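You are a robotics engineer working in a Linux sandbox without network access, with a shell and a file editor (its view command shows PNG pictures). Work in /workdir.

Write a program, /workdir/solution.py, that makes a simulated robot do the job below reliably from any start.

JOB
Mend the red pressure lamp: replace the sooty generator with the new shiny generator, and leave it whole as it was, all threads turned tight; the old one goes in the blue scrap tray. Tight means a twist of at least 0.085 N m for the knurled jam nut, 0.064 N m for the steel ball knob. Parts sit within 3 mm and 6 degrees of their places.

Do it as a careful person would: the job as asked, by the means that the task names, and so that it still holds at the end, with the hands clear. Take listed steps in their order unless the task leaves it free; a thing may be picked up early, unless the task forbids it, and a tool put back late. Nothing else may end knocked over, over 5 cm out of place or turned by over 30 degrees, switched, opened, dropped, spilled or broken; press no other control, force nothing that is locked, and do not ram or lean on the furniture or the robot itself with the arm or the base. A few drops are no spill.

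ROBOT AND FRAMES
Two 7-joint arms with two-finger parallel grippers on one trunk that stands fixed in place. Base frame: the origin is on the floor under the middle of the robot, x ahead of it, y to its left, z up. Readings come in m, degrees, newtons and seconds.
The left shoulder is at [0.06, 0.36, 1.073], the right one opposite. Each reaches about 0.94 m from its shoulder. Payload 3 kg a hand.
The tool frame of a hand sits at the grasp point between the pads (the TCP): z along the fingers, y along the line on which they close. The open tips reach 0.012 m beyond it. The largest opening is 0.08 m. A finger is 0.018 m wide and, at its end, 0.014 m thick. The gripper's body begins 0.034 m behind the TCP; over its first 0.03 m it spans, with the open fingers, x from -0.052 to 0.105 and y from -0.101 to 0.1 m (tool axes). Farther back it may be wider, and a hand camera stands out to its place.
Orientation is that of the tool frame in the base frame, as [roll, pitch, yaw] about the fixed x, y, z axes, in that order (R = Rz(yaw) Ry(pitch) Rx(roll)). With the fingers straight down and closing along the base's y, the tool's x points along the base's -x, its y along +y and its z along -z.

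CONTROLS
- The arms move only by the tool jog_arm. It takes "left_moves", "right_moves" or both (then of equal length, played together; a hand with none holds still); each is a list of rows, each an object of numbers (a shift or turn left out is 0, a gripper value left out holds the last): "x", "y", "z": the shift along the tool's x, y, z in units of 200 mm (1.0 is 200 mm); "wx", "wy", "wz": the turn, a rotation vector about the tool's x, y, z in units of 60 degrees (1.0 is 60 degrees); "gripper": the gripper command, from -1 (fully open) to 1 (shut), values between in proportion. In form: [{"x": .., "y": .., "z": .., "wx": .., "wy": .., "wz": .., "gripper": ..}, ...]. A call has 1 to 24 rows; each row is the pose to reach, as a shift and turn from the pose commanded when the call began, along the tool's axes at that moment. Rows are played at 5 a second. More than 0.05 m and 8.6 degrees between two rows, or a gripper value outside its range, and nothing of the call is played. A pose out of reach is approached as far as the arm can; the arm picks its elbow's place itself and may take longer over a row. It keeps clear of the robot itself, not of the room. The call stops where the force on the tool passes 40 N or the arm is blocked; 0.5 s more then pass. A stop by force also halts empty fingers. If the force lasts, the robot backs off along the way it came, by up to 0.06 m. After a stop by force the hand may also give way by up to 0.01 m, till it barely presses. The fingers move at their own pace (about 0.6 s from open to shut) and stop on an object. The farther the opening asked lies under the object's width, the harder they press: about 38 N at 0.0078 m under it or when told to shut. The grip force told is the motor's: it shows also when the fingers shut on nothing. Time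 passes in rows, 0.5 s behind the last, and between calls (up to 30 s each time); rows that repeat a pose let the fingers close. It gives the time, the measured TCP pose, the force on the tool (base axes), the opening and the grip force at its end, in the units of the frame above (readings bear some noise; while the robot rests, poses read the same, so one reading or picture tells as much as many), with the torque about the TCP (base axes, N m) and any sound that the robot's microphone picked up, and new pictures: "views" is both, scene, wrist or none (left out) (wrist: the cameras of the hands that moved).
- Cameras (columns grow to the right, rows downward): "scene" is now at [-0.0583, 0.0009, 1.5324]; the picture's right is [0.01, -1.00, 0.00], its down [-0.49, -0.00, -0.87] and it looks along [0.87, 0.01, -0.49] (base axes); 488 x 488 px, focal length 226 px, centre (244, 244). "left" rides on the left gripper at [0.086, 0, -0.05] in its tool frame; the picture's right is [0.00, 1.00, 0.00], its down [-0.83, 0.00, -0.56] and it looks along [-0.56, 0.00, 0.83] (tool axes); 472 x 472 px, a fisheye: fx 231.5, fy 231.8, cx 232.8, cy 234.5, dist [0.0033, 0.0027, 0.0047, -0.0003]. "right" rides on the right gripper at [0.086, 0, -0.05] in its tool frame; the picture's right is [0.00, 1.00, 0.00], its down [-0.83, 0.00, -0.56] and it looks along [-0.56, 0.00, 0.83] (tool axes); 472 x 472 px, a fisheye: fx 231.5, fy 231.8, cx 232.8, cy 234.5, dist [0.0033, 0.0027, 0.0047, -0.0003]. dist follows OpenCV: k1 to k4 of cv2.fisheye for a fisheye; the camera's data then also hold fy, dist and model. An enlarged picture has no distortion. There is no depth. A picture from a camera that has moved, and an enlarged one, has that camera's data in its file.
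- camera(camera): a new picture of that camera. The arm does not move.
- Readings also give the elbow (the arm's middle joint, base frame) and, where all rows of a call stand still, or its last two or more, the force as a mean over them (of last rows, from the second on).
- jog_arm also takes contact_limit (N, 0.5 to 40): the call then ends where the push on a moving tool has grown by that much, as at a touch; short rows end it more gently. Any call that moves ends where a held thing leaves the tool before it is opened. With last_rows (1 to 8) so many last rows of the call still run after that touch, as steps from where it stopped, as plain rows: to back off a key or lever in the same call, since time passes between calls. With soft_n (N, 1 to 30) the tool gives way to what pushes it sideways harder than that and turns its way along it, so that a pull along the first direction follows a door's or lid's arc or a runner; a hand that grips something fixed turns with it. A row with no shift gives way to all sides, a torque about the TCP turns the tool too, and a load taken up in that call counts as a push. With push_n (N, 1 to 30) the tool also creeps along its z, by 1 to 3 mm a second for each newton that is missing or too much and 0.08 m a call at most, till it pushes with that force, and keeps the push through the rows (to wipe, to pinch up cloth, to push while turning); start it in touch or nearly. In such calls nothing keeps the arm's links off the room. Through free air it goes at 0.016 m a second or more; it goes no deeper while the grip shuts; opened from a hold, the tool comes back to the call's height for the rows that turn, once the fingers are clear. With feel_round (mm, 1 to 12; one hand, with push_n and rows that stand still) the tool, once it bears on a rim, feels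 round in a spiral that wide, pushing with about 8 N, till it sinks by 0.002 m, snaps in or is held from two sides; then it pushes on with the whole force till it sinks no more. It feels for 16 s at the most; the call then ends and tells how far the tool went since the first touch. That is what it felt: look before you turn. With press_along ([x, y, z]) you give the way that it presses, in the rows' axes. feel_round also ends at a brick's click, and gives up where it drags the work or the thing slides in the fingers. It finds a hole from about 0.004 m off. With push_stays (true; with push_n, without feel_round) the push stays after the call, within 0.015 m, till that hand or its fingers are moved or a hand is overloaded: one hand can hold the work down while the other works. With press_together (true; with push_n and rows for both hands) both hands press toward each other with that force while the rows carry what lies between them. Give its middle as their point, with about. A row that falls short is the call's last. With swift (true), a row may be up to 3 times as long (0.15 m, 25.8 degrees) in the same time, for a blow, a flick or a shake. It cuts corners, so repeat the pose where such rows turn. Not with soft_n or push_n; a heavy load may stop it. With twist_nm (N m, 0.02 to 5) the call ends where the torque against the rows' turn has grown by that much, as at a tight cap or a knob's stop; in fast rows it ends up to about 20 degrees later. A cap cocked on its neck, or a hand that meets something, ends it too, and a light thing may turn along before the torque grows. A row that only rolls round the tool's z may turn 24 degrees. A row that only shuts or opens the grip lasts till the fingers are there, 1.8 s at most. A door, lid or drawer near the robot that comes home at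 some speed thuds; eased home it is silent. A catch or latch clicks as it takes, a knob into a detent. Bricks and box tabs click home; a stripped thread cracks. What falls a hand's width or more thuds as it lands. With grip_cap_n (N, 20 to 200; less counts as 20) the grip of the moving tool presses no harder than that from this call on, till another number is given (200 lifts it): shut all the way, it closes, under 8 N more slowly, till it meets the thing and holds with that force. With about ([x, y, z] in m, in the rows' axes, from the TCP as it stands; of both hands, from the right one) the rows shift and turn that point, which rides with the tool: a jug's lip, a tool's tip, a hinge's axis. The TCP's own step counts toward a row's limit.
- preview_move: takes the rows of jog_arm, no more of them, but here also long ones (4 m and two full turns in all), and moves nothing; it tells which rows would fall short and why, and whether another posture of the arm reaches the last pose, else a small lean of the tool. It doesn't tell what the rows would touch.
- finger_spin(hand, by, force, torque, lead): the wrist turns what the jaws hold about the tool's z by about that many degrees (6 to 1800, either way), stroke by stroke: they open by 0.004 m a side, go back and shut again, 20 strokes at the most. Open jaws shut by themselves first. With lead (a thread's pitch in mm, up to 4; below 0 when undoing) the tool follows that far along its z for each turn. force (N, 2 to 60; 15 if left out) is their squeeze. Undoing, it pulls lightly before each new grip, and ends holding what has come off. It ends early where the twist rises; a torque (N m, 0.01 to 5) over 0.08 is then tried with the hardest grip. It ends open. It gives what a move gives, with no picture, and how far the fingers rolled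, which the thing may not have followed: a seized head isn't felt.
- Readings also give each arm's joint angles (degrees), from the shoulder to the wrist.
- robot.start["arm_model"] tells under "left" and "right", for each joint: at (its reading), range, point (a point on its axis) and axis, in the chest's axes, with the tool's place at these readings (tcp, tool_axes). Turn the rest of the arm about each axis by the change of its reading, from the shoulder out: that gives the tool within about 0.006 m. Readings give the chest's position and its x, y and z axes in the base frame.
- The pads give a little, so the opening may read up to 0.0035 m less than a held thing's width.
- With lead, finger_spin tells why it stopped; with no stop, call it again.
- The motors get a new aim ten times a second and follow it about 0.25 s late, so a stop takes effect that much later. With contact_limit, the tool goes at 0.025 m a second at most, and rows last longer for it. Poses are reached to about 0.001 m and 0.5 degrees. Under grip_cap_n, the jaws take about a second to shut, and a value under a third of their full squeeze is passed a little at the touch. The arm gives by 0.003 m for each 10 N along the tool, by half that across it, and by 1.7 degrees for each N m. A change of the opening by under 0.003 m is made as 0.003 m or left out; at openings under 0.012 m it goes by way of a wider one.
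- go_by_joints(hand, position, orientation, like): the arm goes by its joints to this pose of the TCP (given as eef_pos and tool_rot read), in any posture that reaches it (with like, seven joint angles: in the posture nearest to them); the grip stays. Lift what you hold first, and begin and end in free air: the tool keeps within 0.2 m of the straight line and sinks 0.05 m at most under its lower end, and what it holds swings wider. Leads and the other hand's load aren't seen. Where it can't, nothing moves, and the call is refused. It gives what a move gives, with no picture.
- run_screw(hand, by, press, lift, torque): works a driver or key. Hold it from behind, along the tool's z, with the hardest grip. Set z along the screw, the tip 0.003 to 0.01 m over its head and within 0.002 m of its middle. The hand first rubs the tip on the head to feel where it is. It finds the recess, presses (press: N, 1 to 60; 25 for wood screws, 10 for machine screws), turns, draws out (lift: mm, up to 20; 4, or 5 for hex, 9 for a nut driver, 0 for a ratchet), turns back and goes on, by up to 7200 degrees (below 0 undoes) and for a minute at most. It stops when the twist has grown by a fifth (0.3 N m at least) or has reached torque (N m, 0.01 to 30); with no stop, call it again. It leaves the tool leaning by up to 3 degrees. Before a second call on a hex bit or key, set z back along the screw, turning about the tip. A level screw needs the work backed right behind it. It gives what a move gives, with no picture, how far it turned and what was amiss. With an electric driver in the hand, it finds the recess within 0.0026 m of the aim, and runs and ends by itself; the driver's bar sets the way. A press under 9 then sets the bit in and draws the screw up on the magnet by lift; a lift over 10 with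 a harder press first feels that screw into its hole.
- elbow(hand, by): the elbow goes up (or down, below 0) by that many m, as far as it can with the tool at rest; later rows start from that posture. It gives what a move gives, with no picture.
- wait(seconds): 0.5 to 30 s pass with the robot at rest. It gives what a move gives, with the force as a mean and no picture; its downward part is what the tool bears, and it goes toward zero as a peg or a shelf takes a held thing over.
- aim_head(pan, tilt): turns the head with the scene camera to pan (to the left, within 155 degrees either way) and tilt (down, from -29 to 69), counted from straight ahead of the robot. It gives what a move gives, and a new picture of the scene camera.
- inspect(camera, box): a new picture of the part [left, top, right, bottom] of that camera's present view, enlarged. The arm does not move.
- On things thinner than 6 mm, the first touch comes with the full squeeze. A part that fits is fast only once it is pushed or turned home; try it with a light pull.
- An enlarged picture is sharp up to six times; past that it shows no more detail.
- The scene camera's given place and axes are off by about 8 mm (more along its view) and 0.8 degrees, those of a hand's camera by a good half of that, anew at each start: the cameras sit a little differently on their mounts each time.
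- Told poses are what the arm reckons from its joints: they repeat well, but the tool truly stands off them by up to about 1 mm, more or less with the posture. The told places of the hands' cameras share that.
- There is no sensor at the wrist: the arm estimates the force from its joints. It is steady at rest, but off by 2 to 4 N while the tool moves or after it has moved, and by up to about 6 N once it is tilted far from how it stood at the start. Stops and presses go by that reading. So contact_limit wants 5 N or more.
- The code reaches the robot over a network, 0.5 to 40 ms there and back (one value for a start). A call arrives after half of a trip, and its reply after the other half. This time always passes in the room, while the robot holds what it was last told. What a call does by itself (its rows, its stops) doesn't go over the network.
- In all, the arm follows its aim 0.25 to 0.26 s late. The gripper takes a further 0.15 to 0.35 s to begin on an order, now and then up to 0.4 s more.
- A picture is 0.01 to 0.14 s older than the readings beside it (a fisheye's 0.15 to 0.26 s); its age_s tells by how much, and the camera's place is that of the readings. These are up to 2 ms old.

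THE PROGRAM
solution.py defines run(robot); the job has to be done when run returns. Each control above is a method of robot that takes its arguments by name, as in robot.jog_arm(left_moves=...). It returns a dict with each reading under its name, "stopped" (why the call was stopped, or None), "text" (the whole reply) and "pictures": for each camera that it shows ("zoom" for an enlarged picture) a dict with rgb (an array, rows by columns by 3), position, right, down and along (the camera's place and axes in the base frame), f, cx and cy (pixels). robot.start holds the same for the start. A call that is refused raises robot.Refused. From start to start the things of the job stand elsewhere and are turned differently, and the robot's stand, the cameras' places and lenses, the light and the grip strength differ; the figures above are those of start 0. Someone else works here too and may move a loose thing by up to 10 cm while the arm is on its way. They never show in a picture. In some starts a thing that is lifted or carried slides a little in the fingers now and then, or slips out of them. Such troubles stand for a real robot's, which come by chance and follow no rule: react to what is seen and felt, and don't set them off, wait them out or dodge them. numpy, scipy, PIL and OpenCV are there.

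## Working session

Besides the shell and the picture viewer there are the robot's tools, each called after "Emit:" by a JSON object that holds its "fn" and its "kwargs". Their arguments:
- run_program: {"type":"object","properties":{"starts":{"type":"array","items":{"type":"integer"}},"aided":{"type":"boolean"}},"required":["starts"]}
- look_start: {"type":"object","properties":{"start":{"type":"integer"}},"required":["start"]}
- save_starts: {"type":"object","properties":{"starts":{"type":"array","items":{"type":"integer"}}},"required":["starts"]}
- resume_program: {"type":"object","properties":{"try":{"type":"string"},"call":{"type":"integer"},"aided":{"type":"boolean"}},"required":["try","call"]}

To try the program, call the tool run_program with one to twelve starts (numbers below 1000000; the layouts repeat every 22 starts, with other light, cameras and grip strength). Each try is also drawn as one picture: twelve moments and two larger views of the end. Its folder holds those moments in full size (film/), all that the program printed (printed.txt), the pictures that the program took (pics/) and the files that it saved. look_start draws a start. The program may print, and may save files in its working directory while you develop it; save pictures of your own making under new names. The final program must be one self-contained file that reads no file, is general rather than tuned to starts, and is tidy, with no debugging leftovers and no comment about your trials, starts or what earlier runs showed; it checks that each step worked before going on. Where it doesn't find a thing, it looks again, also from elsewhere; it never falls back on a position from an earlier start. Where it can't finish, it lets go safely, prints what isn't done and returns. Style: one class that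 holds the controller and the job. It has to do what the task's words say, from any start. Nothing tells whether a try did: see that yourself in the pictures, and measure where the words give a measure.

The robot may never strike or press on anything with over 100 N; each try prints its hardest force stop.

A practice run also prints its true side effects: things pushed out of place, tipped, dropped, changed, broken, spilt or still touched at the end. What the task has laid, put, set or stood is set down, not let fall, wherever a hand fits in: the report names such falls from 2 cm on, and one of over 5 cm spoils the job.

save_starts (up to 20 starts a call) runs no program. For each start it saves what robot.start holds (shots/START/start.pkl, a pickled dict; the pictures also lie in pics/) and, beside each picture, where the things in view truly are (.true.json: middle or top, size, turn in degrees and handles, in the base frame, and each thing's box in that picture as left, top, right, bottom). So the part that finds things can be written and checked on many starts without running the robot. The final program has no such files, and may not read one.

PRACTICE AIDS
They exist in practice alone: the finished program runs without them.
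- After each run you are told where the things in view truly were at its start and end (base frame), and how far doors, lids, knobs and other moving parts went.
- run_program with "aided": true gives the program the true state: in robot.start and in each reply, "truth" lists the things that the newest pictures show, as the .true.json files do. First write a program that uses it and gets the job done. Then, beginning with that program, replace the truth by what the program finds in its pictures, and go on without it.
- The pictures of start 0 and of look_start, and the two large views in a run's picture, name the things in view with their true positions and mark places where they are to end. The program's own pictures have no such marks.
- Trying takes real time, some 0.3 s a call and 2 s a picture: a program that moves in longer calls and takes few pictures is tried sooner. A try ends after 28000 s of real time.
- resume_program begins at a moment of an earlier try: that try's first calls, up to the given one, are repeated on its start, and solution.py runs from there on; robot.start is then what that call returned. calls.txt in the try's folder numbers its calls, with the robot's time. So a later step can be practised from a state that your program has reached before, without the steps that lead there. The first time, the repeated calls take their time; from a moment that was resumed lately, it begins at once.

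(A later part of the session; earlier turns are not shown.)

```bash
            self.carry(foot + min(.008, entry / 2) * UP, step=.004, contact_limit=6)
            rests = not self.carry(foot - .007 * UP, step=.002, contact_limit=5)
            if rests and self.held_foot()[2] > foot[2] + .0035:
                self.measure_hold()
            if rests and self.held_foot()[2] < foot[2] + .0035:
                self.places[name] = place(name)
                return
            self.carry(level(self.held_foot(), foot[2] + entry), step=.01)
        raise RuntimeError(f'the {name} does not go into its place')

    def put(self, place, yaw, entry, landmark=None):
        """Carries the held part over everything and sets it down."""
        height = self.top() + .02
        self.lift(height)
        self.carry(level(place(self.held['left'].name), height), yaw)
        self.set_down(place, entry, landmark)

    def open_fingers(self, hand='left'):
        name, self.held[hand] = self.held[hand].name, None
        self.grip(PARTS[name].opening, hand)
        return name

    def confirm(self, name, place):
        """Backs off from a part that has been let go, and checks that it stands at its place."""
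        self.places[name] = place
        self.rise(PARTS[name].hover, step=.015)
        self.spot(name)
        if np.linalg.norm(self.places[name] - place) > .004:
            raise RuntimeError(f'the {name} does not stand where it was put')

    def release(self):
        name = self.open_fingers()
        self.confirm(name, self.places[name])

    def park(self, yaw, entry=.025, landmark=None):
        self.put(self.parking, yaw, entry, landmark)
        self.release()

    # ------------------------------------------------------------ threads and the snap

    def spin(self, by, **options):
        """Turns what is between the fingers with the wrist. Returns why it stopped, or ''."""
        yaw, joint = self.aims['left'][0], self.now['left_joint angles'][6]
        reply = self.call('finger_spin', hand='left', by=by, lead=float(np.sign(by) * THREAD_PITCH * 1000), **options)
        self.aims['left'] = self.heading('left', yaw + self.now['left_joint angles'][6] - joint), 0
        return reply['stopped'] or ''

    def unscrew_knob(self):
        if not any('come off' in self.spin(-1080) for _ in range(5)):
            raise RuntimeError('the knob does not come off')
        self.places['knob'] = level(self.places['knob'], self.mouth('knob')[2])
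        self.grasp('knob')

    def nut_yaws(self):
        """The ends of a stroke on the nut, on the side where the wrist never comes straight."""
        first = bearing(self.places['stub'] - SHOULDERS['left']) + 17 - 180
        return first, first + STROKE

    def track_lamp(self):
        """Notes how the lamp has turned about the nut. Returns by how much."""
        before, stub = self.lamp_yaw(), self.places['stub']
        self.find('gallery', .015)
        self.places['stub'] = stub
        return abs(wrap(self.lamp_yaw() - before))

    def unscrew_nut(self):
        """The generator stands in the way of the palm, so the tilted hand turns the nut from the side."""
        nut, (first, last) = PARTS['nut'], self.nut_yaws()
        point, lead = self.tcp() - .001 * UP, THREAD_PITCH * 1.25 * STROKE / 360
        self.places['stub'] = level(self.places['nut'], self.board[2])
        on_thread = self.places['nut'][2] < self.mouth('nut')[2] - .002
        for strokes in (22 * on_thread, 3, 3, 3):
            for _ in range(strokes):
                self.move(point, first, turn=8.3)
                self.grip(0, force=20)
                point[2] = min(point[2] + lead, self.mouth('nut')[2] + nut.grip)
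                self.move(point, last, turn=7.3)
                self.grip(nut.opening)
            self.track_lamp()
            self.places['nut'] = self.mouth('nut')
            self.move(self.mouth('nut') + nut.grip * UP)
            self.grasp('nut')
            if self.rise(.008, step=.002, contact_limit=6):
                return
            self.move(point)
            self.open_fingers()
        raise RuntimeError('the nut does not come off')

    def twist(self, angle, count):
        """Turns the nut clockwise in count rows while pressing the lamp down. Returns whether it resisted."""
        path = [(.0035, 0), (.007, 0), (.007, 0)] + [(.007, angle * (row + 1) / count) for row in range(count)]
        down = self.tool().T @ -UP
        rows = [jog_row(depth * down, turn * down) for depth, turn in path + [(.007, angle), (0, angle)]]
        resisted = not self.jog(rows, twist_nm=.25)
        self.aims['left'] = self.heading('left', self.aims['left'][0]), self.aims['left'][1]
        return resisted

    def screw_nut(self):
        """Runs the nut down with quick strokes, then twists till it holds out twice or the lamp turns with it."""
        nut, (first, last) = PARTS['nut'], self.nut_yaws()
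        point, lead = self.mouth('nut') + (nut.grip - .001) * UP, THREAD_PITCH * 1.25 * STROKE / 360
        self.places['nut'] = self.seat('nut')
        self.track_lamp()
        for _ in range(16):
            self.move(point, last, turn=8.3)
            self.grip(0, force=20)
            point -= lead * UP
            self.move(point - .0007 * UP, first, turn=7.3)
            self.grip(nut.opening)
            if self.track_lamp() > 5:
                break
        for _ in range(12):
            self.move(level(point, self.seat('nut')[2] + nut.grip), last, turn=8.3)
            self.grip(0)
            tight = any(self.twist(STROKE / 3, 8) and self.twist(12, 8) or self.track_lamp() > 5 for _ in range(3))
            self.grip(nut.opening)
            if tight:
                return
        raise RuntimeError('the nut does not tighten')

    def pull_burner(self):
        """Pulls the burner out of its snap while the right hand holds the lamp down."""
        self.grasp('burner')
        point = self.on_lamp(-.014, -.037, .130)
        try:
            self.move(point - .08 * toward(40) + .025 * UP, 40, 60, 'right', opening=0)
            self.move(point + .009 * UP, hand='right', contact_limit=7)
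            if self.move(point - .008 * UP, hand='right', step=.002, contact_limit=5):
                raise RuntimeError("the right hand does not feel the lamp's deck")
            self.rise(-.003, 'right')
            self.rise(.012, step=.002)
        finally:
            self.rest_right()

    def push_burner(self):
        for force in (26, 28, 30):
            if 'snap' in self.call('jog_arm', left_moves=[{'x': 0}] * 14, push_n=force)['text']:
                return True
        return False

    # ------------------------------------------------------------ the steps of the job

    def survey(self):
        """Finds the lamp, measures the camera's mount on its hood, and finds how the board lies."""
        self.move(RIGHT_REST, 40, 30, 'right')
        for y in (.15, 0, .3):
            self.move(np.array([.55, y, 1.3]), 0, 15)
            overview = self.look(np.array([.75, y, .9]), 1.)
            hood = find_hood(overview, self.mount)
            if hood is not None:
                break
        else:
            raise RuntimeError('the red lamp is nowhere to be seen')
        self.board = self.calibrate(hood) - PARTS['hood'].seat * UP
        board = locate(overview, MODELS['board'], self.board, [.015, .015, 0, 0, 0, 45], self.mount)[0]
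        if board.support < MODELS['board']['least']:
            raise RuntimeError('the repair board is not under the lamp')
        self.board_yaw = self.burner_yaw = bearing(board.turn[:, 0])
        self.places = dict(gallery=self.board, stud=self.board, stub=self.on_board(-STUB_RADIUS, 0, 0),
                           block=self.on_board(*BLOCK))
        self.places.update({name: self.seat(name) for name in PARTS})
        self.places['new generator'] = self.parking('new generator')

    def calibrate(self, hood):
        """Finds the mount with which pictures from all round agree on the hood's place, and returns that place."""
        shape, views, feet = MODELS['hood'], [], []
        for yaw, tilt, place in CALIBRATION_POSES:
            self.move(hood + place, yaw, tilt)
            view = self.look(hood + shape['middle'] * UP, shape['size'])
            fit = locate(view, shape, hood, [.02] * 3, self.mount)[0]
            if fit.support > shape['least']:
                views.append(view)
                feet.append(fit.foot)
                hood = np.mean(feet, axis=0)
        if len(views) < 5:
            raise RuntimeError('the hood is not seen from enough sides')
        equations = np.vstack([np.hstack([np.eye(3), -view['tool']]) for view in views])
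        hood, shift = np.linalg.lstsq(equations, np.concatenate(feet), rcond=None)[0].reshape(2, 3)
        state = np.r_[hood, 0, 0, 0, self.mount[:3] + shift, self.mount[3:]]
        state = refine(views, shape, state, state, np.repeat([.01, 0, .01, 1], 3), (6, 4, 3, 2, 1.5, 1.5))
        self.mount = state[6:]
        return state[:3]

    def remove_knob(self):
        self.take('knob', 0)
        self.park(self.board_yaw - 75)

    def remove_hood(self):
        self.take('hood', self.board_yaw - 45)
        self.park(self.board_yaw - 70)

    def measure_lamp_yaw(self):
        """The burner shows how the lamp is turned, and so where the parts under it are."""
        self.travel(self.seat('burner') + .18 * UP, self.board_yaw)
        self.spot('burner')
        self.places['stub'] = self.places['gallery'] - STUB_RADIUS * toward(self.burner_yaw)
        self.places.update({name: self.seat(name) for name in ('cup', 'nut', 'old generator')})

    def remove_globe(self):
        self.take('globe', self.lamp_yaw() - 140, -45)
        self.park(self.board_yaw - 150, .04, 'block')

    def lead_burner(self, place, yaw):
        """Takes the burner between the socket and the block, low and round the generator."""
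        height = self.board[2] + .141
        self.lift(height)
        turned = self.aims['left'][0] + wrap(yaw - bearing((self.tool() @ self.held['left'].turn)[:, 0]))
        self.carry(self.on_lamp(.03, .03, .141), turned, step=.02)
        self.carry(level(place('burner'), height), step=.02)
        self.burner_yaw = yaw

    def remove_burner(self):
        self.take('burner', self.burner_yaw)
        self.lead_burner(self.parking, self.board_yaw)
        self.set_down(self.parking, .05, 'block')
        self.release()

    def remove_cup(self):
        if not self.held['left']:
            self.travel(self.seat('cup') + .09 * UP, self.lamp_yaw())
            self.spot('gallery')
            self.places['cup'] = self.seat('cup') if apart(self.places['cup'], self.seat('cup')) < .01 else self.places['cup']
        self.take('cup', self.lamp_yaw())
        self.park(self.lamp_yaw() + 25)

    def remove_nut(self):
        self.take('nut', self.nut_yaws()[0], -45)
        self.park(self.lamp_yaw() - 120)

    def scrap_generator(self):
        name = 'old generator'
        self.rest_left()
        if not self.held['right'] and name not in self.strays:
            self.places[name] = self.seat(name)
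            point = self.places[name] + PARTS[name].grip * UP
            self.move(point - .07 * toward(50) + .028 * UP, 50, 60, 'right', opening=PARTS[name].opening)
            self.move(point - .03 * toward(50) + .003 * UP, 50, 70, 'right')
            self.move(point, hand='right')
            self.grasp(name, 'right')
            self.rise(.04, 'right', step=.005)
            self.move(point - .13 * toward(60) + .05 * UP, hand='right')
        if not (self.held['right'] and self.lay_in_tray()):
            self.undone.append('put the sooty generator in the tray')
        del self.places[name]
        self.rest_right()

    def look_for_tray(self):
        for place in ((-.06, -.19, .24), (0, -.25, .3), (-.03, -.12, .3)):
            self.move(level(self.tcp('right'), max(self.tcp('right')[2], self.board[2] + .2)), hand='right')
            self.move(self.on_board(*place), 40, 0, 'right')
            tray = self.see_tray(level(self.tcp('right'), self.board[2]), .45)
            if tray:
                return tray
        raise RuntimeError('the blue tray is nowhere to be seen')

    def see_tray(self, point, size=.25):
        return find_tray(self.look(point, size, 'right'), self.board[2] + TRAY_RIM)

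    def tray_pose(self, tray):
        """TCP and yaw at which the right hand has most room to lay the generator along the tray's middle."""
        yaws = [30 + wrap(2 * (tray.yaw - 30)) / 2 + turn for turn in (0, 15, -15, 30, -30, -180, -165, -195)]
        poses = [(tray.middle + along * toward(yaw), yaw, 2e-5 * abs(yaw - yaws[0]) + .1 * abs(along - .016))
                 for yaw in yaws if yaw > -150 for along in (.016, .008, .024)]
        return max(poses, key=lambda pose: min(self.room('right', *pose[:2], -12, .02), .012) - pose[2])[:2]

    def lay_in_tray(self):
        """Lays the held generator in the tray. Returns whether it is then seen there."""
        tray = self.look_for_tray()
        for _ in range(4):
            point, yaw = self.tray_pose(tray)
            self.move(point + .15 * UP, yaw, -12, 'right')
            self.move(point + .06 * UP, hand='right')
            expected, tray = tray, self.see_tray(tray.middle) or self.look_for_tray()
            if apart(tray.middle, expected.middle) < .015 and apart(self.tcp('right'), point) < .01:
                break
            self.rise(.09, 'right')
        else:
            raise RuntimeError('the tray does not stay in one place')
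        point += tray.middle - expected.middle
        self.move(point + .02 * UP, hand='right', contact_limit=8)
        if not any(not self.move(point - .012 * UP, hand='right', step=.002, contact_limit=5)
                   and self.tcp('right')[2] < point[2] + .01 for _ in range(2)):
            raise RuntimeError("the generator does not reach the tray's floor")
        self.rise(.0015, 'right')
        self.held['right'] = None
        self.grip(.018, 'right')
        self.rise(.13, 'right', step=.02)
        tray = self.see_tray(tray.middle)
        return bool(tray) and tray.covered > .015

    def fit_generator(self):
        self.take('new generator', 60)
        self.put(self.seat, 60 + self.lamp_yaw() - self.board_yaw, .033, 'stub')
        self.find('gallery') if False else None
        self.release()

    def fit_nut(self):
        self.take('nut', self.lamp_yaw() - 120, -45)
        self.put(self.mouth, self.nut_yaws()[1], .087, 'gallery')
        self.open_fingers()
        self.screw_nut()
        self.confirm('nut', self.seat('nut'))
        self.places['stub'] = level(self.places['nut'], self.board[2])
        self.track_lamp()
        if 'cup' not in self.strays:
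            self.places['cup'] = self.parking('cup')
        self.rest_left()

    def fit_cup(self):
        self.take('cup', self.lamp_yaw() + 25)
        self.put(self.seat, self.lamp_yaw(), .063, 'gallery')
        self.release()

    def fit_burner(self):
        self.take('burner', self.burner_yaw)
        self.lead_burner(self.mouth, self.lamp_yaw())
        self.set_down(self.mouth, .026, 'gallery')
        snapped = self.push_burner()
        self.open_fingers()
        self.jog([jog_row(-.04 * UP, np.zeros(3))])
        self.move(self.seat('burner') + .15 * UP)
        self.confirm('burner', self.seat('burner'))
        if not snapped:
            raise RuntimeError('the burner does not snap home')
        self.places['stud'] = level(self.places['burner'], self.board[2])

    def fit_globe(self):
        self.take('globe', self.board_yaw - 150, -45)
        self.put(self.seat, self.lamp_yaw() - 140, .04, 'gallery')
        self.release()

    def fit_hood(self):
        self.take('hood', self.board_yaw - 70)
        self.put(self.seat, self.lamp_yaw() - 45, .03)
        self.release()
        self.rest_left()

    def fit_knob(self):
        self.take('knob', self.board_yaw - 75)
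        self.put(self.mouth, 0, .014, 'stud')
        self.held['left'] = None
        if not any('twist' in self.spin(1080, torque=.1) for _ in range(5)):
            raise RuntimeError('the knob does not tighten')
        self.confirm('knob', self.seat('knob'))
        self.rest_left()

    # ------------------------------------------------------------ the job

    def recover(self):
        """Opens fingers that are shut on anything but their part, and takes an empty right hand aside."""
        for hand, held in self.held.items():
            if not held and self.now[hand + '_gripper_force'] > 5:
                self.grip(min(self.now[hand + '_opening'] + .011, .08), hand)
        if self.board is not None and not self.held['right']:
            self.rest_right()

    def let_go(self):
        """Sets down whatever is held, at its parking place or else on what lies beneath, and clears the hands."""
        with suppress(RuntimeError, self.robot.Refused):
            if self.held['left']:
                self.park(self.aims['left'][0])
        for hand in SHOULDERS:
            with suppress(RuntimeError, self.robot.Refused):
                if self.held[hand]:
                    self.move(level(self.tcp(hand), self.board[2]), hand=hand, contact_limit=6)
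                    self.open_fingers(hand)
        with suppress(RuntimeError, self.robot.Refused):
            self.recover()
            if self.places:
                self.rest_left()

    def attempt(self, what, step):
        for again in range(4):
            try:
                if again:
                    self.recover()
                step()
                return True
            except (RuntimeError, self.robot.Refused) as trouble:
                print(f'Trying to {what}: {trouble}')
        return False

    def run(self):
        steps = [('find the lamp', self.survey), ('take off the knob', self.remove_knob),
                 ('take off the hood', self.remove_hood), ('see how the lamp is turned', self.measure_lamp_yaw),
                 ('take off the globe', self.remove_globe), ('pull the burner', self.remove_burner),
                 ('take off the cup', self.remove_cup), ('unscrew the jam nut', self.remove_nut),
                 ('scrap the sooty generator', self.scrap_generator), ('fit the new generator', self.fit_generator),
                 ('tighten the jam nut', self.fit_nut), ('fit the cup', self.fit_cup),
                 ('fit the burner', self.fit_burner), ('fit the globe', self.fit_globe),
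                 ('fit the hood', self.fit_hood), ('tighten the knob', self.fit_knob)]
        while steps and self.attempt(*steps[0]):
            del steps[0]
        if steps:
            self.let_go()
        self.undone += [what for what, _ in steps]
        print('Not done: ' + ', '.join(self.undone) if self.undone else 'The lamp is mended.')


def run(robot):
    Mender(robot).run()
'''
s=s.replace("def locate(view, shape, foot, spread, mount, budget=12000):","def locate(view, shape, foot, spread, mount, budget=12000, keep=8):").replace("while len(fits) < 8 and","while len(fits) < keep and")
s=s.replace("        self.find('gallery') if False else None\n","")
open('final.py','w').write(s)
EOF
wc -l final.py; python -c "import final"; ls ../shots | head -30; ls ../shots/0 ../shots/0/pics; head -c 600 ../shots/0/pics/*scene.true.json
```

```text
1126 final.py
0
1
10
11
12
13
14
15
16
17
18
19
2
3
4
5
6
7
8
9
../shots/0:
pics
start.pkl

../shots/0/pics:
000_left.json
000_left.png
000_left.true.json
000_right.json
000_right.png
000_right.true.json
000_scene.json
000_scene.png
000_scene.true.json
{"time_s": 0.0, "things": [{"name": "shiny generator", "centre": [0.695, 0.025, 0.877], "size": [0.01, 0.01, 0.082], "yaw": -90.0, "tilt": 0, "foot_top_z": [0.836, 0.918]}, {"name": "preheater cup", "centre": [0.728, 0.16, 0.984], "size": [0.026, 0.025, 0.013], "yaw": -90.0, "tilt": 0, "foot_top_z": [0.978, 0.991]}, {"name": "dusty glass globe", "centre": [0.755, 0.16, 0.995], "size": [0.098, 0.098, 0.1], "yaw": -90.0, "tilt": 0, "foot_top_z": [0.945, 1.045], "box": [197, 248, 220, 276]}, {"name": "red enamel hood", "centre": [0.755, 0.16, 1.064], "size": [0.131, 0.131, 0.053], "yaw": -90.0, "
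```

```bash
cd /workdir; ls; ls dev tools; wc -l dev/final.py; sed -n 1,420p dev/final.py
```

```text
__pycache__
dev
lib.py
pics
runs
shots
solution.py
start0
tools
dev:
__pycache__
aided.py
ba1.pkl
ba1.py
chk1.py
data.py
dims.py
ev.py
ev2.py
final.py
knob.py
plane.py
rz.py
shapes.py
t1.py
t2.py
t3.py
t4.py
t5.py
vis.py

tools:
mont.py
ortho.py
sel.py
slides.py
1126 dev/final.py
"""Mends the red pressure lamp: takes it apart, swaps the generator and puts it together again.

The left hand handles the parts and finds them by fitting wire models to its camera's pictures.
The right hand holds the lamp down and scraps the sooty generator.
Lengths are in metres and angles in degrees, unless a comment says otherwise.
"""
from contextlib import suppress
from types import SimpleNamespace

import cv2
import numpy as np
from scipy.spatial.transform import Rotation

UP = np.array([0., 0., 1.])

# ---------------------------------------------------------------- the robot

SHOULDERS = {'left': np.array([.06, .36, 1.073]), 'right': np.array([.06, -.36, 1.073])}
WRIST_BACK, WRIST_ASIDE, ARM_LENGTH = .207, .088, .7135
CAMERA_PLACE = np.array([.086, 0, -.05])
CAMERA_AXES = np.array([[0, 1, 0], [-.82687, 0, -.5624], [-.5624, 0, .82687]])
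# Convex pieces of a finger, by their end faces in mm: half width, inner and outer side, place along the tool.
FINGER = [[(9, 0, 14, 11), (9, 0, 15, -9)], [(10, 8, 16, -9), (11, 16, 28, -25), (11, 10, 28, -36)]]
# Boxes in mm (x, y and z range in the tool frame): palm, camera, cable box and wrist.
HAND = [(-22, 22, -102, 102, -50, -34), (-32, 32, -102, 102, -104, -50), (65, 115, -25, 25, -105, -45),
        (-56, -30, -30, 30, -90, -50), (-48, 48, -48, 48, -260, -104)]
# The forearm's end in mm (toward the elbow, sideways, along the tool), from the wrist.
FOREARM = (33, 160, -60, 130, -55, 55)

# ---------------------------------------------------------------- the lamp and its repair board


def wall(radius, low, high):
    return radius, 0, 0, low, 0, 0, high


def model(least, size, middle, rings=(), rods=(), solids=(), tint=(0, np.inf)):
    """A wire model in mm: rings (radius, z), rods (radius, two ends), upright cylinders that hide what is behind.

    least is the support at which it counts as seen, size and middle (a height) frame its picture,
    and tint bounds the ratio of blue to red in its colour.
    """
    return dict(least=least, size=size / 1000, middle=middle / 1000, tint=tint, turn=np.eye(3),
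                rings=np.reshape(rings, (-1, 2)) / 1000, rods=np.reshape(rods, (-1, 7)) / 1000,
                solids=np.reshape(solids, (-1, 5)) / 1000)


STEEL, BRASS_OR_RED = (.6, np.inf), (0, .52)
MODELS = {
    'board': model(.3, 600, 0, rods=[(0, x, y, 0, x, y + 140, 0) for x in (-110, 110) for y in (-280, -140, 0, 140)]
                   + [(0, -110, y, 0, 110, y, 0) for y in (-280, 280)], solids=[(0, 0, 70, 0, 260)]),
    'block': model(.6, 70, 14, rings=[(6.3, 14)]),
    'gallery': model(.4, 160, 120, rings=[(51.5, 120.9), (49.7, 114.5), (59.7, 113.8), (36.7, 115.7)]),
    'stub': model(.45, 70, 126, rings=[(6.1, 125.6), (3.2, 126.7)]),
    'stud': model(.4, 70, 265, rings=[(2, 271)], rods=[wall(3, 260, 269)]),
    'knob': model(.38, 80, 12, rings=[(8.8, 21.9), (12.1, 6), (8.4, .5)], rods=[wall(12.25, 6, 18)],
                  solids=[(0, 0, 12.1, 6, 19), (0, 0, 8.4, 0, 21.9)], tint=STEEL),
    'hood': model(.5, 170, 25, rings=[(65.45, 8.9), (29, 48.4)], solids=[(0, 0, 29, 46, 48.4)], tint=BRASS_OR_RED),
    'globe': model(.5, 150, 75, rings=[(46.5, 99), (48.75, 99.6), (46.6, 1.5), (48.85, 1.8)]),
    'burner': model(.35, 140, 85, rings=[(2, 158), (5.55, .6), (7.7, 10.3)],
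                    rods=[wall(3, 104, 156), (0, 8, -5, 99, 8, 5, 99), (0, -35, -5, 88, -35, 5, 88)]
                    + [(0, -32, y, 97, -6, y, 97) for y in (-7.8, 7.8)]
                    + [(3.9, 0, 9 * side, 94.5, 0, 20 * side, 94.5) for side in (-1, 1)],
                    solids=[(0, 0, 5.55, 0, 86), (0, 0, 7.7, 10.3, 12), (-27, 0, 8, 75, 86), (-14, 0, 7, 80, 97)]),
    'cup': model(.4, 80, 8, rings=[(12.7, 12.7), (11.9, 13.1), (3.65, 12.2), (5.05, 12.2), (12.8, 1.3)],
                 rods=[wall(12.85, 2, 12)], solids=[(0, 0, 12.7, 0, 12.2)], tint=STEEL),
    'nut': model(.45, 80, 20, rings=[(9.4, 29.8), (3.65, 29.8), (10.4, 1.5)], rods=[wall(10.3, 2, 28)],
                 solids=[(0, 0, 9.4, 0, 29.8), (0, 0, 10.3, 1, 28.5)], tint=BRASS_OR_RED),
    'new generator': model(.4, 100, 45, rings=[(5, 11.8), (5, 10.3), (2.8, .8), (1.15, 82)],
                           rods=[wall(2.95, 14, 74)], solids=[(0, 0, 2.8, 0, 76), (0, 0, 5, 10, 11.8)], tint=BRASS_OR_RED),
}


def part(base, seat, grip, width, opening, force, hover, columns, proud=0., beside=0.):
    """How a part sits on the lamp and how it is handled.

    Fitted, its foot is seat over the board, in line with base; it rests proud of that till screwed or pushed home.
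    It is gripped at grip over its foot and beside its axis; hover above that, the hand stops to look.
    columns are cylinders (radius, height) that contain it.
    """
    return SimpleNamespace(base=base, seat=seat, grip=grip, width=width, opening=opening, force=force, hover=hover,
                           columns=columns, proud=proud, beside=beside)


PARTS = {
    'knob': part('stud', .260, .015, .0243, .040, 25, .035, [(.013, .023)], proud=.006),
    'hood': part('stud', .206, .044, .0574, .080, 25, .045, [(.066, .020), (.048, .034), (.030, .053)]),
    'globe': part('gallery', .113, .098, .0040, .012, 30, .060, [(.049, .100)], beside=.0475),
    'burner': part('gallery', .113, .131, .0055, .020, 200, .045, [(.040, .100), (.004, .158)], proud=.0013),
    'cup': part('stub', .146, .020, .0255, .037, 20, .055, [(.013, .013)]),
    'nut': part('stub', .116, .023, .0203, .031, 30, .070, [(.011, .030)], proud=.0055),
    'old generator': part('stub', .116, .056, .0050, .030, 30, .000, [(.006, .012), (.003, .082)]),
    'new generator': part('stub', .116, .061, .0053, .022, 30, .040, [(.006, .012), (.003, .082)]),
}
STUB_RADIUS, DECK, THREAD_PITCH = .027, .115, .001
# Where parts wait: on the board, in its frame, or on the lamp's deck, in the lamp's frame.
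BLOCK, PEG = (.055, .16, 0), (-.06, .135, 0)
BOARD_PLACES = {'knob': (-.088, .105, 0), 'hood': (-.047, .22, 0), 'new generator': (-.06, -.135, .004)}
DECK_PLACES = {'cup': (.028, 0, DECK), 'nut': (.005, -.032, DECK)}
# Cylinders (x, y, radius, height) that contain the fount, the gallery and the valve wheel.
LAMP_BODY = [(0, 0, .072, .066), (0, 0, .061, .122), (-.07, 0, .018, .1)]
TRAY_SIDES, TRAY_RIM = (.09, .125), .018

# ---------------------------------------------------------------- ways of working

# Hand poses (yaw, tilt, place from the hood's foot) from which the camera's mount is measured.
CALIBRATION_POSES = [(70, 0, (0, 0, .125)), (0, 20, (0, 0, .12)), (0, 0, (-.02, 0, .115)), (-90, 0, (0, 0, .11)),
                     (-180, -45, (-.05, 0, .13)), (-120, -45, (-.03, -.03, .14)), (-150, -20, (-.06, -.03, .17))]
# Hand poses (yaw, tilt, shift) from which to look for a thing that isn't where it was.
VANTAGES = [(-150, -30, (-.09, -.03, 0)), (-100, -30, (-.02, -.12, 0)), (-75, 0, (0, -.02, 0)), (0, 0, (0, 0, 0))]
# Sideways shifts to try when a part doesn't go in.
NUDGES = np.array([(0, 0, 0), (0, 0, 0), (1, 0, 0), (-1, 0, 0), (0, 1, 0), (0, -1, 0)]) * .0015
RIGHT_REST = np.array([.5, -.3, 1.15])
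STROKE = 72

# ---------------------------------------------------------------- geometry


def rotations(vectors):
    return Rotation.from_rotvec(vectors, degrees=True).as_matrix()


def rotation_vector(matrix):
    return Rotation.from_matrix(matrix).as_rotvec(degrees=True)


def toward(angle):
    return rotations(angle * UP)[:, 0]


def bearing(vector):
    return np.degrees(np.arctan2(vector[1], vector[0]))


def wrap(angle):
    return (angle + 180) % 360 - 180


def level(point, z):
    return np.array([point[0], point[1], z])


def apart(a, b):
    return np.hypot(a[0] - b[0], a[1] - b[1])


def attitude(yaw, tilt):
    """The tool's axes: fingers down and swung by tilt toward yaw, with the camera on the other side."""
    return rotations(yaw * UP) @ rotations([0, -tilt, 0]) @ np.diag([-1., 1, -1])


def leaned(hand, tcp, tool):
    """The tool's axes, leaned outward no more than the arm needs to reach tcp."""
    axis = np.cross(tcp - SHOULDERS[hand], UP)
    for lean in np.arange(0, 50, .25):
        axes = rotations(lean * axis / np.linalg.norm(axis)) @ tool
        wrist = axes.T @ (tcp - SHOULDERS[hand]) - WRIST_BACK * UP
        if np.hypot(np.hypot(wrist[0], wrist[1]) - WRIST_ASIDE, wrist[2]) <= ARM_LENGTH:
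            break
    return axes


def jog_row(shift, turn):
    return dict(zip(('x', 'y', 'z', 'wx', 'wy', 'wz'), map(float, [*shift / .2, *turn / 60])))


def box_points(box):
    lines = [np.linspace(low, high, int(abs(high - low) / 8) + 2) for low, high in np.reshape(box, (3, 2))]
    return np.stack(np.meshgrid(*lines), -1).reshape(-1, 3) / 1000


def arm_points(hand, tcp, tool, opening):
    """Points that fill the hand and the end of its forearm."""
    fingers = [(-10, 10, side * opening * 500, side * (opening * 500 + thick), *span)
               for side in (-1, 1) for thick, span in ((15, (-9, 12)), (28, (-34, -14)))]
    wrist = tcp - WRIST_BACK * tool[:, 2]
    elbow = SHOULDERS[hand] + .2 * toward(bearing(tcp - SHOULDERS[hand])) + .26 * UP
    aside = np.cross(elbow - wrist, tool[:, 2])
    aside /= np.linalg.norm(aside)
    return np.vstack([tcp + box_points(box) @ tool.T for box in HAND + fingers]
                     + [wrist + box_points(FOREARM) @ np.array([np.cross(tool[:, 2], aside), aside, tool[:, 2]])])


# ---------------------------------------------------------------- vision
# A mount is the camera's shift and turn from its told place on the hand.
# A state is a model's place and turn, followed by a mount: twelve numbers.


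def sample(image, pixels):
    return cv2.remap(image, pixels.astype(np.float32), None, cv2.INTER_LINEAR)


def camera(view, mount):
    eye = view['tcp'] + (CAMERA_PLACE + mount[..., :3]) @ view['tool'].T
    return eye, CAMERA_AXES @ np.swapaxes(view['tool'] @ rotations(mount[..., 3:]), -1, -2)


def rays(view, mount, pixels):
    """The camera's place and the directions, one unit deep, in which it sees the pixels."""
    eye, axes = camera(view, mount)
    return eye, np.insert((pixels - view['centre']) / view['f'], 2, 1, axis=-1) @ axes


def make_view(picture, tcp, opening, mount):
    """An enlarged picture with its edge directions and a mask that leaves out the hand."""
    told = np.array([picture[axis] for axis in ('right', 'down', 'along')])
    image = cv2.GaussianBlur(np.log(picture['rgb'].astype(np.float32) + 25), (0, 0), 1.)
    dx, dy = (cv2.Sobel(image, cv2.CV_32F, *order, scale=.125) for order in ((1, 0), (0, 1)))
    xx, xy, yy = (dx * dx).sum(2), (dx * dy).sum(2), (dy * dy).sum(2)
    view = dict(tcp=tcp, tool=Rotation.from_matrix(told.T @ CAMERA_AXES).as_matrix(), image=image,
                rgb=picture['rgb'], edges=np.dstack([xx - yy, 2 * xy]) / (xx + yy + .03 ** 2)[..., None],
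                f=picture['f'], centre=np.array([picture['cx'], picture['cy']]))
    pieces = [[(sx * x, sy * (opening * 500 + y), z) for x, *ys, z in piece for y in ys for sx in (-1, 1)]
              for piece in FINGER for sy in (-1, 1)]
    pieces.append([(x, y, z) for x, z in ((22, -33), (32, -70)) for y in (-60, 60)])
    eye, axes = camera(view, mount)
    free = np.ones(image.shape[:2], np.float32)
    for piece in pieces:
        seen = (np.array(piece) / 1000 @ view['tool'].T + tcp - eye) @ axes.T
        corners = seen[:, :2] / seen[:, 2:] * view['f'] + view['centre']
        cv2.fillConvexPoly(free, cv2.convexHull(np.clip(corners, -9e3, 9e3).astype(np.int32)), 0)
    return dict(view, free=cv2.erode(free, np.ones((5, 5))))


def outline(shape, eyes):
    """Points on a model's edges, their directions and whether they show, for each eye in the model's frame."""
    points, tangents = [], []
    for radius, z in shape['rings']:
        count = int(np.clip(radius * 2000, 14, 56))
        angles = np.arctan2(eyes[:, 1:2], eyes[:, :1]) + (np.arange(count) + .5) * 2 * np.pi / count
        points.append(np.dstack([radius * np.cos(angles), radius * np.sin(angles), np.full_like(angles, z)]))
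        tangents.append(np.dstack([-np.sin(angles), np.cos(angles), np.zeros_like(angles)]))
    for rod in shape['rods']:
        radius, first, last = rod[0], rod[1:4], rod[4:]
        length = np.linalg.norm(last - first)
        line, axis = np.linspace(first, last, int(np.clip(length * 400, 4, 14))), (last - first) / length
        beside = np.cross(axis, eyes - first)
        distance = np.linalg.norm(beside, axis=1, keepdims=True) + 1e-9
        near = np.minimum(radius / distance, 1)
        for side in (-1, 1) if radius else (1,):
            rim = near * np.cross(beside, axis) + side * np.sqrt(1 - near ** 2) * beside
            points.append(line + (radius / distance * rim)[:, None])
            tangents.append(np.broadcast_to(axis, points[-1].shape))
    points, tangents = np.concatenate(points, 1), np.concatenate(tangents, 1)
    shows, sight = np.ones(points.shape[:2], bool), eyes[:, None] - points
    for x, y, radius, low, high in shape['solids']:
        start, way = points[..., :2] - (x, y), sight[..., :2]
        first, last = (np.clip((z - points[..., 2]) / (sight[..., 2] + 1e-9), 0, 1) for z in (low, high - .0003))
        nearest = np.clip(-(start * way).sum(2) / ((way ** 2).sum(2) + 1e-12), first, last)
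        shows &= (last <= first) | (np.linalg.norm(start + nearest[..., None] * way, axis=2) > radius - .0003)
    return points, tangents, shows


def drawn(view, shape, states):
    """For each state the pixels of a model's edges, their normals, their weights and whether they face the camera."""
    eyes, axes = camera(view, states[:, 6:])
    turn = rotations(states[:, 3:6]) @ shape['turn']
    eyes = np.einsum('bji,bj->bi', turn, eyes - states[:, :3])
    axes = np.swapaxes(axes @ turn, 1, 2)
    points, tangents, shows = outline(shape, eyes)
    points, tangents = (points - eyes[:, None]) @ axes, tangents @ axes
    flat = points[..., :2] / np.maximum(points[..., 2:], .005)
    along = tangents[..., :2] - flat * tangents[..., 2:]
    normals = along[..., ::-1] * (1, -1) / (np.linalg.norm(along, axis=2, keepdims=True) + 1e-9)
    pixels = flat * view['f'] + view['centre']
    return pixels, normals, shows * sample(view['free'], pixels), shows


def support(view, shape, states, blur=0.):
    """How well the picture's edges follow the model in each state: about 0 by chance, 1 at the very best."""
    edges = cv2.GaussianBlur(view['edges'], (0, 0), blur) if blur else view['edges']
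    scores = []
    for some in np.array_split(states, len(states) // 2000 + 1):
        pixels, normals, weights, shows = drawn(view, shape, some)
        seen, x, y = sample(edges, pixels), normals[..., 0], normals[..., 1]
        match = seen[..., 0] * (x * x - y * y) + seen[..., 1] * 2 * x * y
        scores.append((match * weights).sum(1) / np.maximum(weights.sum(1), .4 * shows.sum(1) + 1))
    return np.concatenate(scores)


def nearest_edges(view, pixels, normals, reach):
    """For each point the way along its normal to the likeliest edge, and how clear that edge is."""
    steps = np.arange(-2 * reach - 2, 2 * reach + 2.1, .5)
    across = pixels[:, None] + normals[:, None] * steps[:, None]
    slope = np.linalg.norm(np.gradient(sample(view['image'], across), axis=1), axis=2) * 2
    before, peak, after = slope[:, :-2], slope[:, 1:-1], slope[:, 2:]
    clear = (peak > before) * (peak >= after) * peak ** 2 / (peak ** 2 + .03 ** 2)
    best = (clear * np.sqrt(peak) * np.exp(-.5 * (steps[1:-1] / reach) ** 2)).argmax(1)
    before, peak, after, clear = (values[np.arange(len(best)), best] for values in (before, peak, after, clear))
    return steps[best + 1] + .25 * (before - after) / np.minimum(before - 2 * peak + after, -1e-9), clear


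def refine(views, shape, state, guess, spread, reaches):
    """Robust least squares that draws the model's edges onto those of the pictures."""
    free = np.flatnonzero(spread)
    units = np.eye(12)[free] * spread
    for reach in reaches:
        slopes, gaps, weights = [], [], []
        for view in views:
            pixels, normals, weight, _ = drawn(view, shape, np.vstack([state, state + units * 1e-3]))
            gap, clear = nearest_edges(view, pixels[0], normals[0], reach)
            slopes.append(((pixels[1:] - pixels[0]) * normals[0]).sum(2).T * 1e3)
            gaps.append(gap)
            weights.append(weight[0] * clear)
        slopes, gaps, weights = np.vstack(slopes), np.concatenate(gaps), np.concatenate(weights)
        step, to_guess = np.zeros(len(free)), (guess - state)[free] / spread[free]
        for scale in (reach, reach / 2, reach / 2):
            weighted = slopes.T * .3 * weights / (1 + ((gaps - slopes @ step) / scale) ** 2) ** 2
            step = np.linalg.solve(weighted @ slopes + 4 * np.eye(len(free)), weighted @ gaps + 4 * to_guess)
        state = state + step @ units
    return state


def locate(view, shape, foot, spread, mount, budget=12000, keep=8):
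    """The likeliest fits of a model near foot, best first. spread bounds its place and then its turn."""
    guess = np.r_[foot, 0, 0, 0, mount]
    spread = np.pad(np.array(spread, float), (0, 12 - len(spread)))
    units = np.eye(12)[np.flatnonzero(spread)] * spread
    pixels, normals, _, shows = drawn(view, shape, np.vstack([guess, guess + units * 1e-3]))
    travel = np.sqrt(((((pixels[1:] - pixels[0]) * normals[0]).sum(2) * 1e3)[:, shows[0]] ** 2).mean(1))
    pitch = 2.
    while np.prod(2 * np.round(travel / pitch) + 1) > budget:
        pitch *= 1.05
    counts = np.round(travel / pitch).astype(int)
    cells = np.indices(2 * counts + 1).reshape(len(units), -1).T - counts
    states = guess + cells / np.maximum(counts, 1) @ units
    scores, fits = support(view, shape, states, pitch / 2), []
    while len(fits) < keep and scores.max() > -1:
        best = scores.argmax()
        scores[np.abs(cells - cells[best]).max(1) <= 2] = -1
        state = refine([view], shape, states[best], guess, spread, (pitch + 1, 2.5, 2, 1.5, 1.5))
        turn = rotations(state[3:6]) @ shape['turn']
        fits.append(SimpleNamespace(foot=state[:3], turn=turn,
                                    support=support(view, shape, state[None])[0]))
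    return sorted(fits, key=lambda fit: -fit.support)


def has_tint(view, shape, foot, mount):
    """Whether the picture has the model's colour inside its outline."""
    pixels, _, weights, _ = drawn(view, shape, np.r_[foot, 0, 0, 0, mount][None])
    rim = pixels[weights > .5].astype(np.int32)
    if len(rim) < 5:
        return False
    inside = cv2.fillConvexPoly(np.zeros(view['free'].shape, np.uint8), cv2.convexHull(rim), 1) * view['free'] > 0
    rgb = view['rgb'][inside] + 4.
    return inside.any() and shape['tint'][0] < np.median(rgb[:, 2] / rgb[:, 0]) < shape['tint'][1]


def colour_mask(view, channel, ratio):
    """Where one colour channel outweighs both others by that ratio."""
    rgb = cv2.GaussianBlur(view['rgb'].astype(np.float32), (0, 0), 1.) + 8
    return ((rgb[..., channel] > ratio * np.delete(rgb, channel, 2).max(2)) * view['free'] > 0).astype(np.uint8)


def find_hood(view, mount):
    """The foot of the red hood, tried at each of the largest red patches, or None."""
    red = cv2.morphologyEx(colour_mask(view, 0, 1.7), cv2.MORPH_CLOSE, np.ones((5, 5)))
    cv2.drawContours(red, cv2.findContours(red, cv2.RETR_EXTERNAL, cv2.CHAIN_APPROX_SIMPLE)[0], -1, 1, cv2.FILLED)
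    room, shape, fits = cv2.distanceTransform(red, cv2.DIST_L2, 5), MODELS['hood'], []
    for _ in range(3):
        _, radius, _, middle = cv2.minMaxLoc(room)
        if radius < 12:
            break
        cv2.circle(room, middle, int(radius * 1.2), 0, cv2.FILLED)
        eye, ray = rays(view, mount, np.array(middle))
        depth = shape['rings'][0, 0] * view['f'] / radius
        for share in (.6, .7, .8, .9, 1.):
            fits += locate(view, shape, eye + ray * depth * share - .015 * UP, [.025] * 3, mount, 5000)
    best = max(fits, key=lambda fit: fit.support, default=None)
    return best.foot if best and best.support > shape['least'] else None


def find_tray(view, z):
    """The blue tray whose rim is at height z: its middle, its direction and the share of it that is covered."""
    blue, trays = colour_mask(view, 2, 1.25), []
    patches = cv2.morphologyEx(blue, cv2.MORPH_CLOSE, np.ones((25, 25)))
    for contour in cv2.findContours(patches, cv2.RETR_EXTERNAL, cv2.CHAIN_APPROX_SIMPLE)[0]:
        eye, ways = rays(view, np.zeros(6), contour[:, 0])
        if ways[:, 2].max() < -.2:
            corners = eye + ways * (z - eye[2]) / ways[:, 2:]
            middle, sides, angle = cv2.minAreaRect(corners[:, :2].astype(np.float32))
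            inside = cv2.drawContours(np.zeros_like(blue), [contour], -1, 1, cv2.FILLED) > 0
            trays.append(SimpleNamespace(misfit=np.abs(np.sort(sides) - TRAY_SIDES).max(), middle=level(middle, z),
                                         yaw=angle + 90 * (sides[1] > sides[0]), covered=1 - blue[inside].mean()))
    best = min(trays, key=lambda tray: tray.misfit, default=None)
    return best if best and best.misfit < .025 else None


class Mender:
    """The controller and the job. A step that goes wrong raises RuntimeError and is then tried again."""

    def __init__(self, robot):
        self.robot, self.now, self.at_rest = robot, robot.start, False
        self.aims = {hand: (self.heading(hand), 0) for hand in SHOULDERS}
        self.held = dict.fromkeys(SHOULDERS)
        self.mount = np.zeros(6)
        self.board, self.board_yaw, self.burner_yaw = None, 0., 0.
        self.places, self.strays, self.undone = {}, set(), []

    # ------------------------------------------------------------ the arms

    def call(self, control, **arguments):
        reply = getattr(self.robot, control)(**arguments)
        self.at_rest = control in ('wait', 'inspect')
        if 'left_eef_pos' in reply:
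            self.now = reply
        return reply

    def tcp(self, hand='left'):
        return np.array(self.now[hand + '_eef_pos'])

    def tool(self, hand='left'):
        return Rotation.from_euler('xyz', self.now[hand + '_tool_rot'], degrees=True).as_matrix()

    def heading(self, hand, near=0.):
        """The hand's yaw, counted so that it lies within half a turn of near."""
        return near + wrap(bearing(self.tool(hand)[:, 1]) - 90 - near)

    def jog(self, rows, hand='left', **limits):
        """Plays rows. Returns False if a contact or twist limit ended them."""
```

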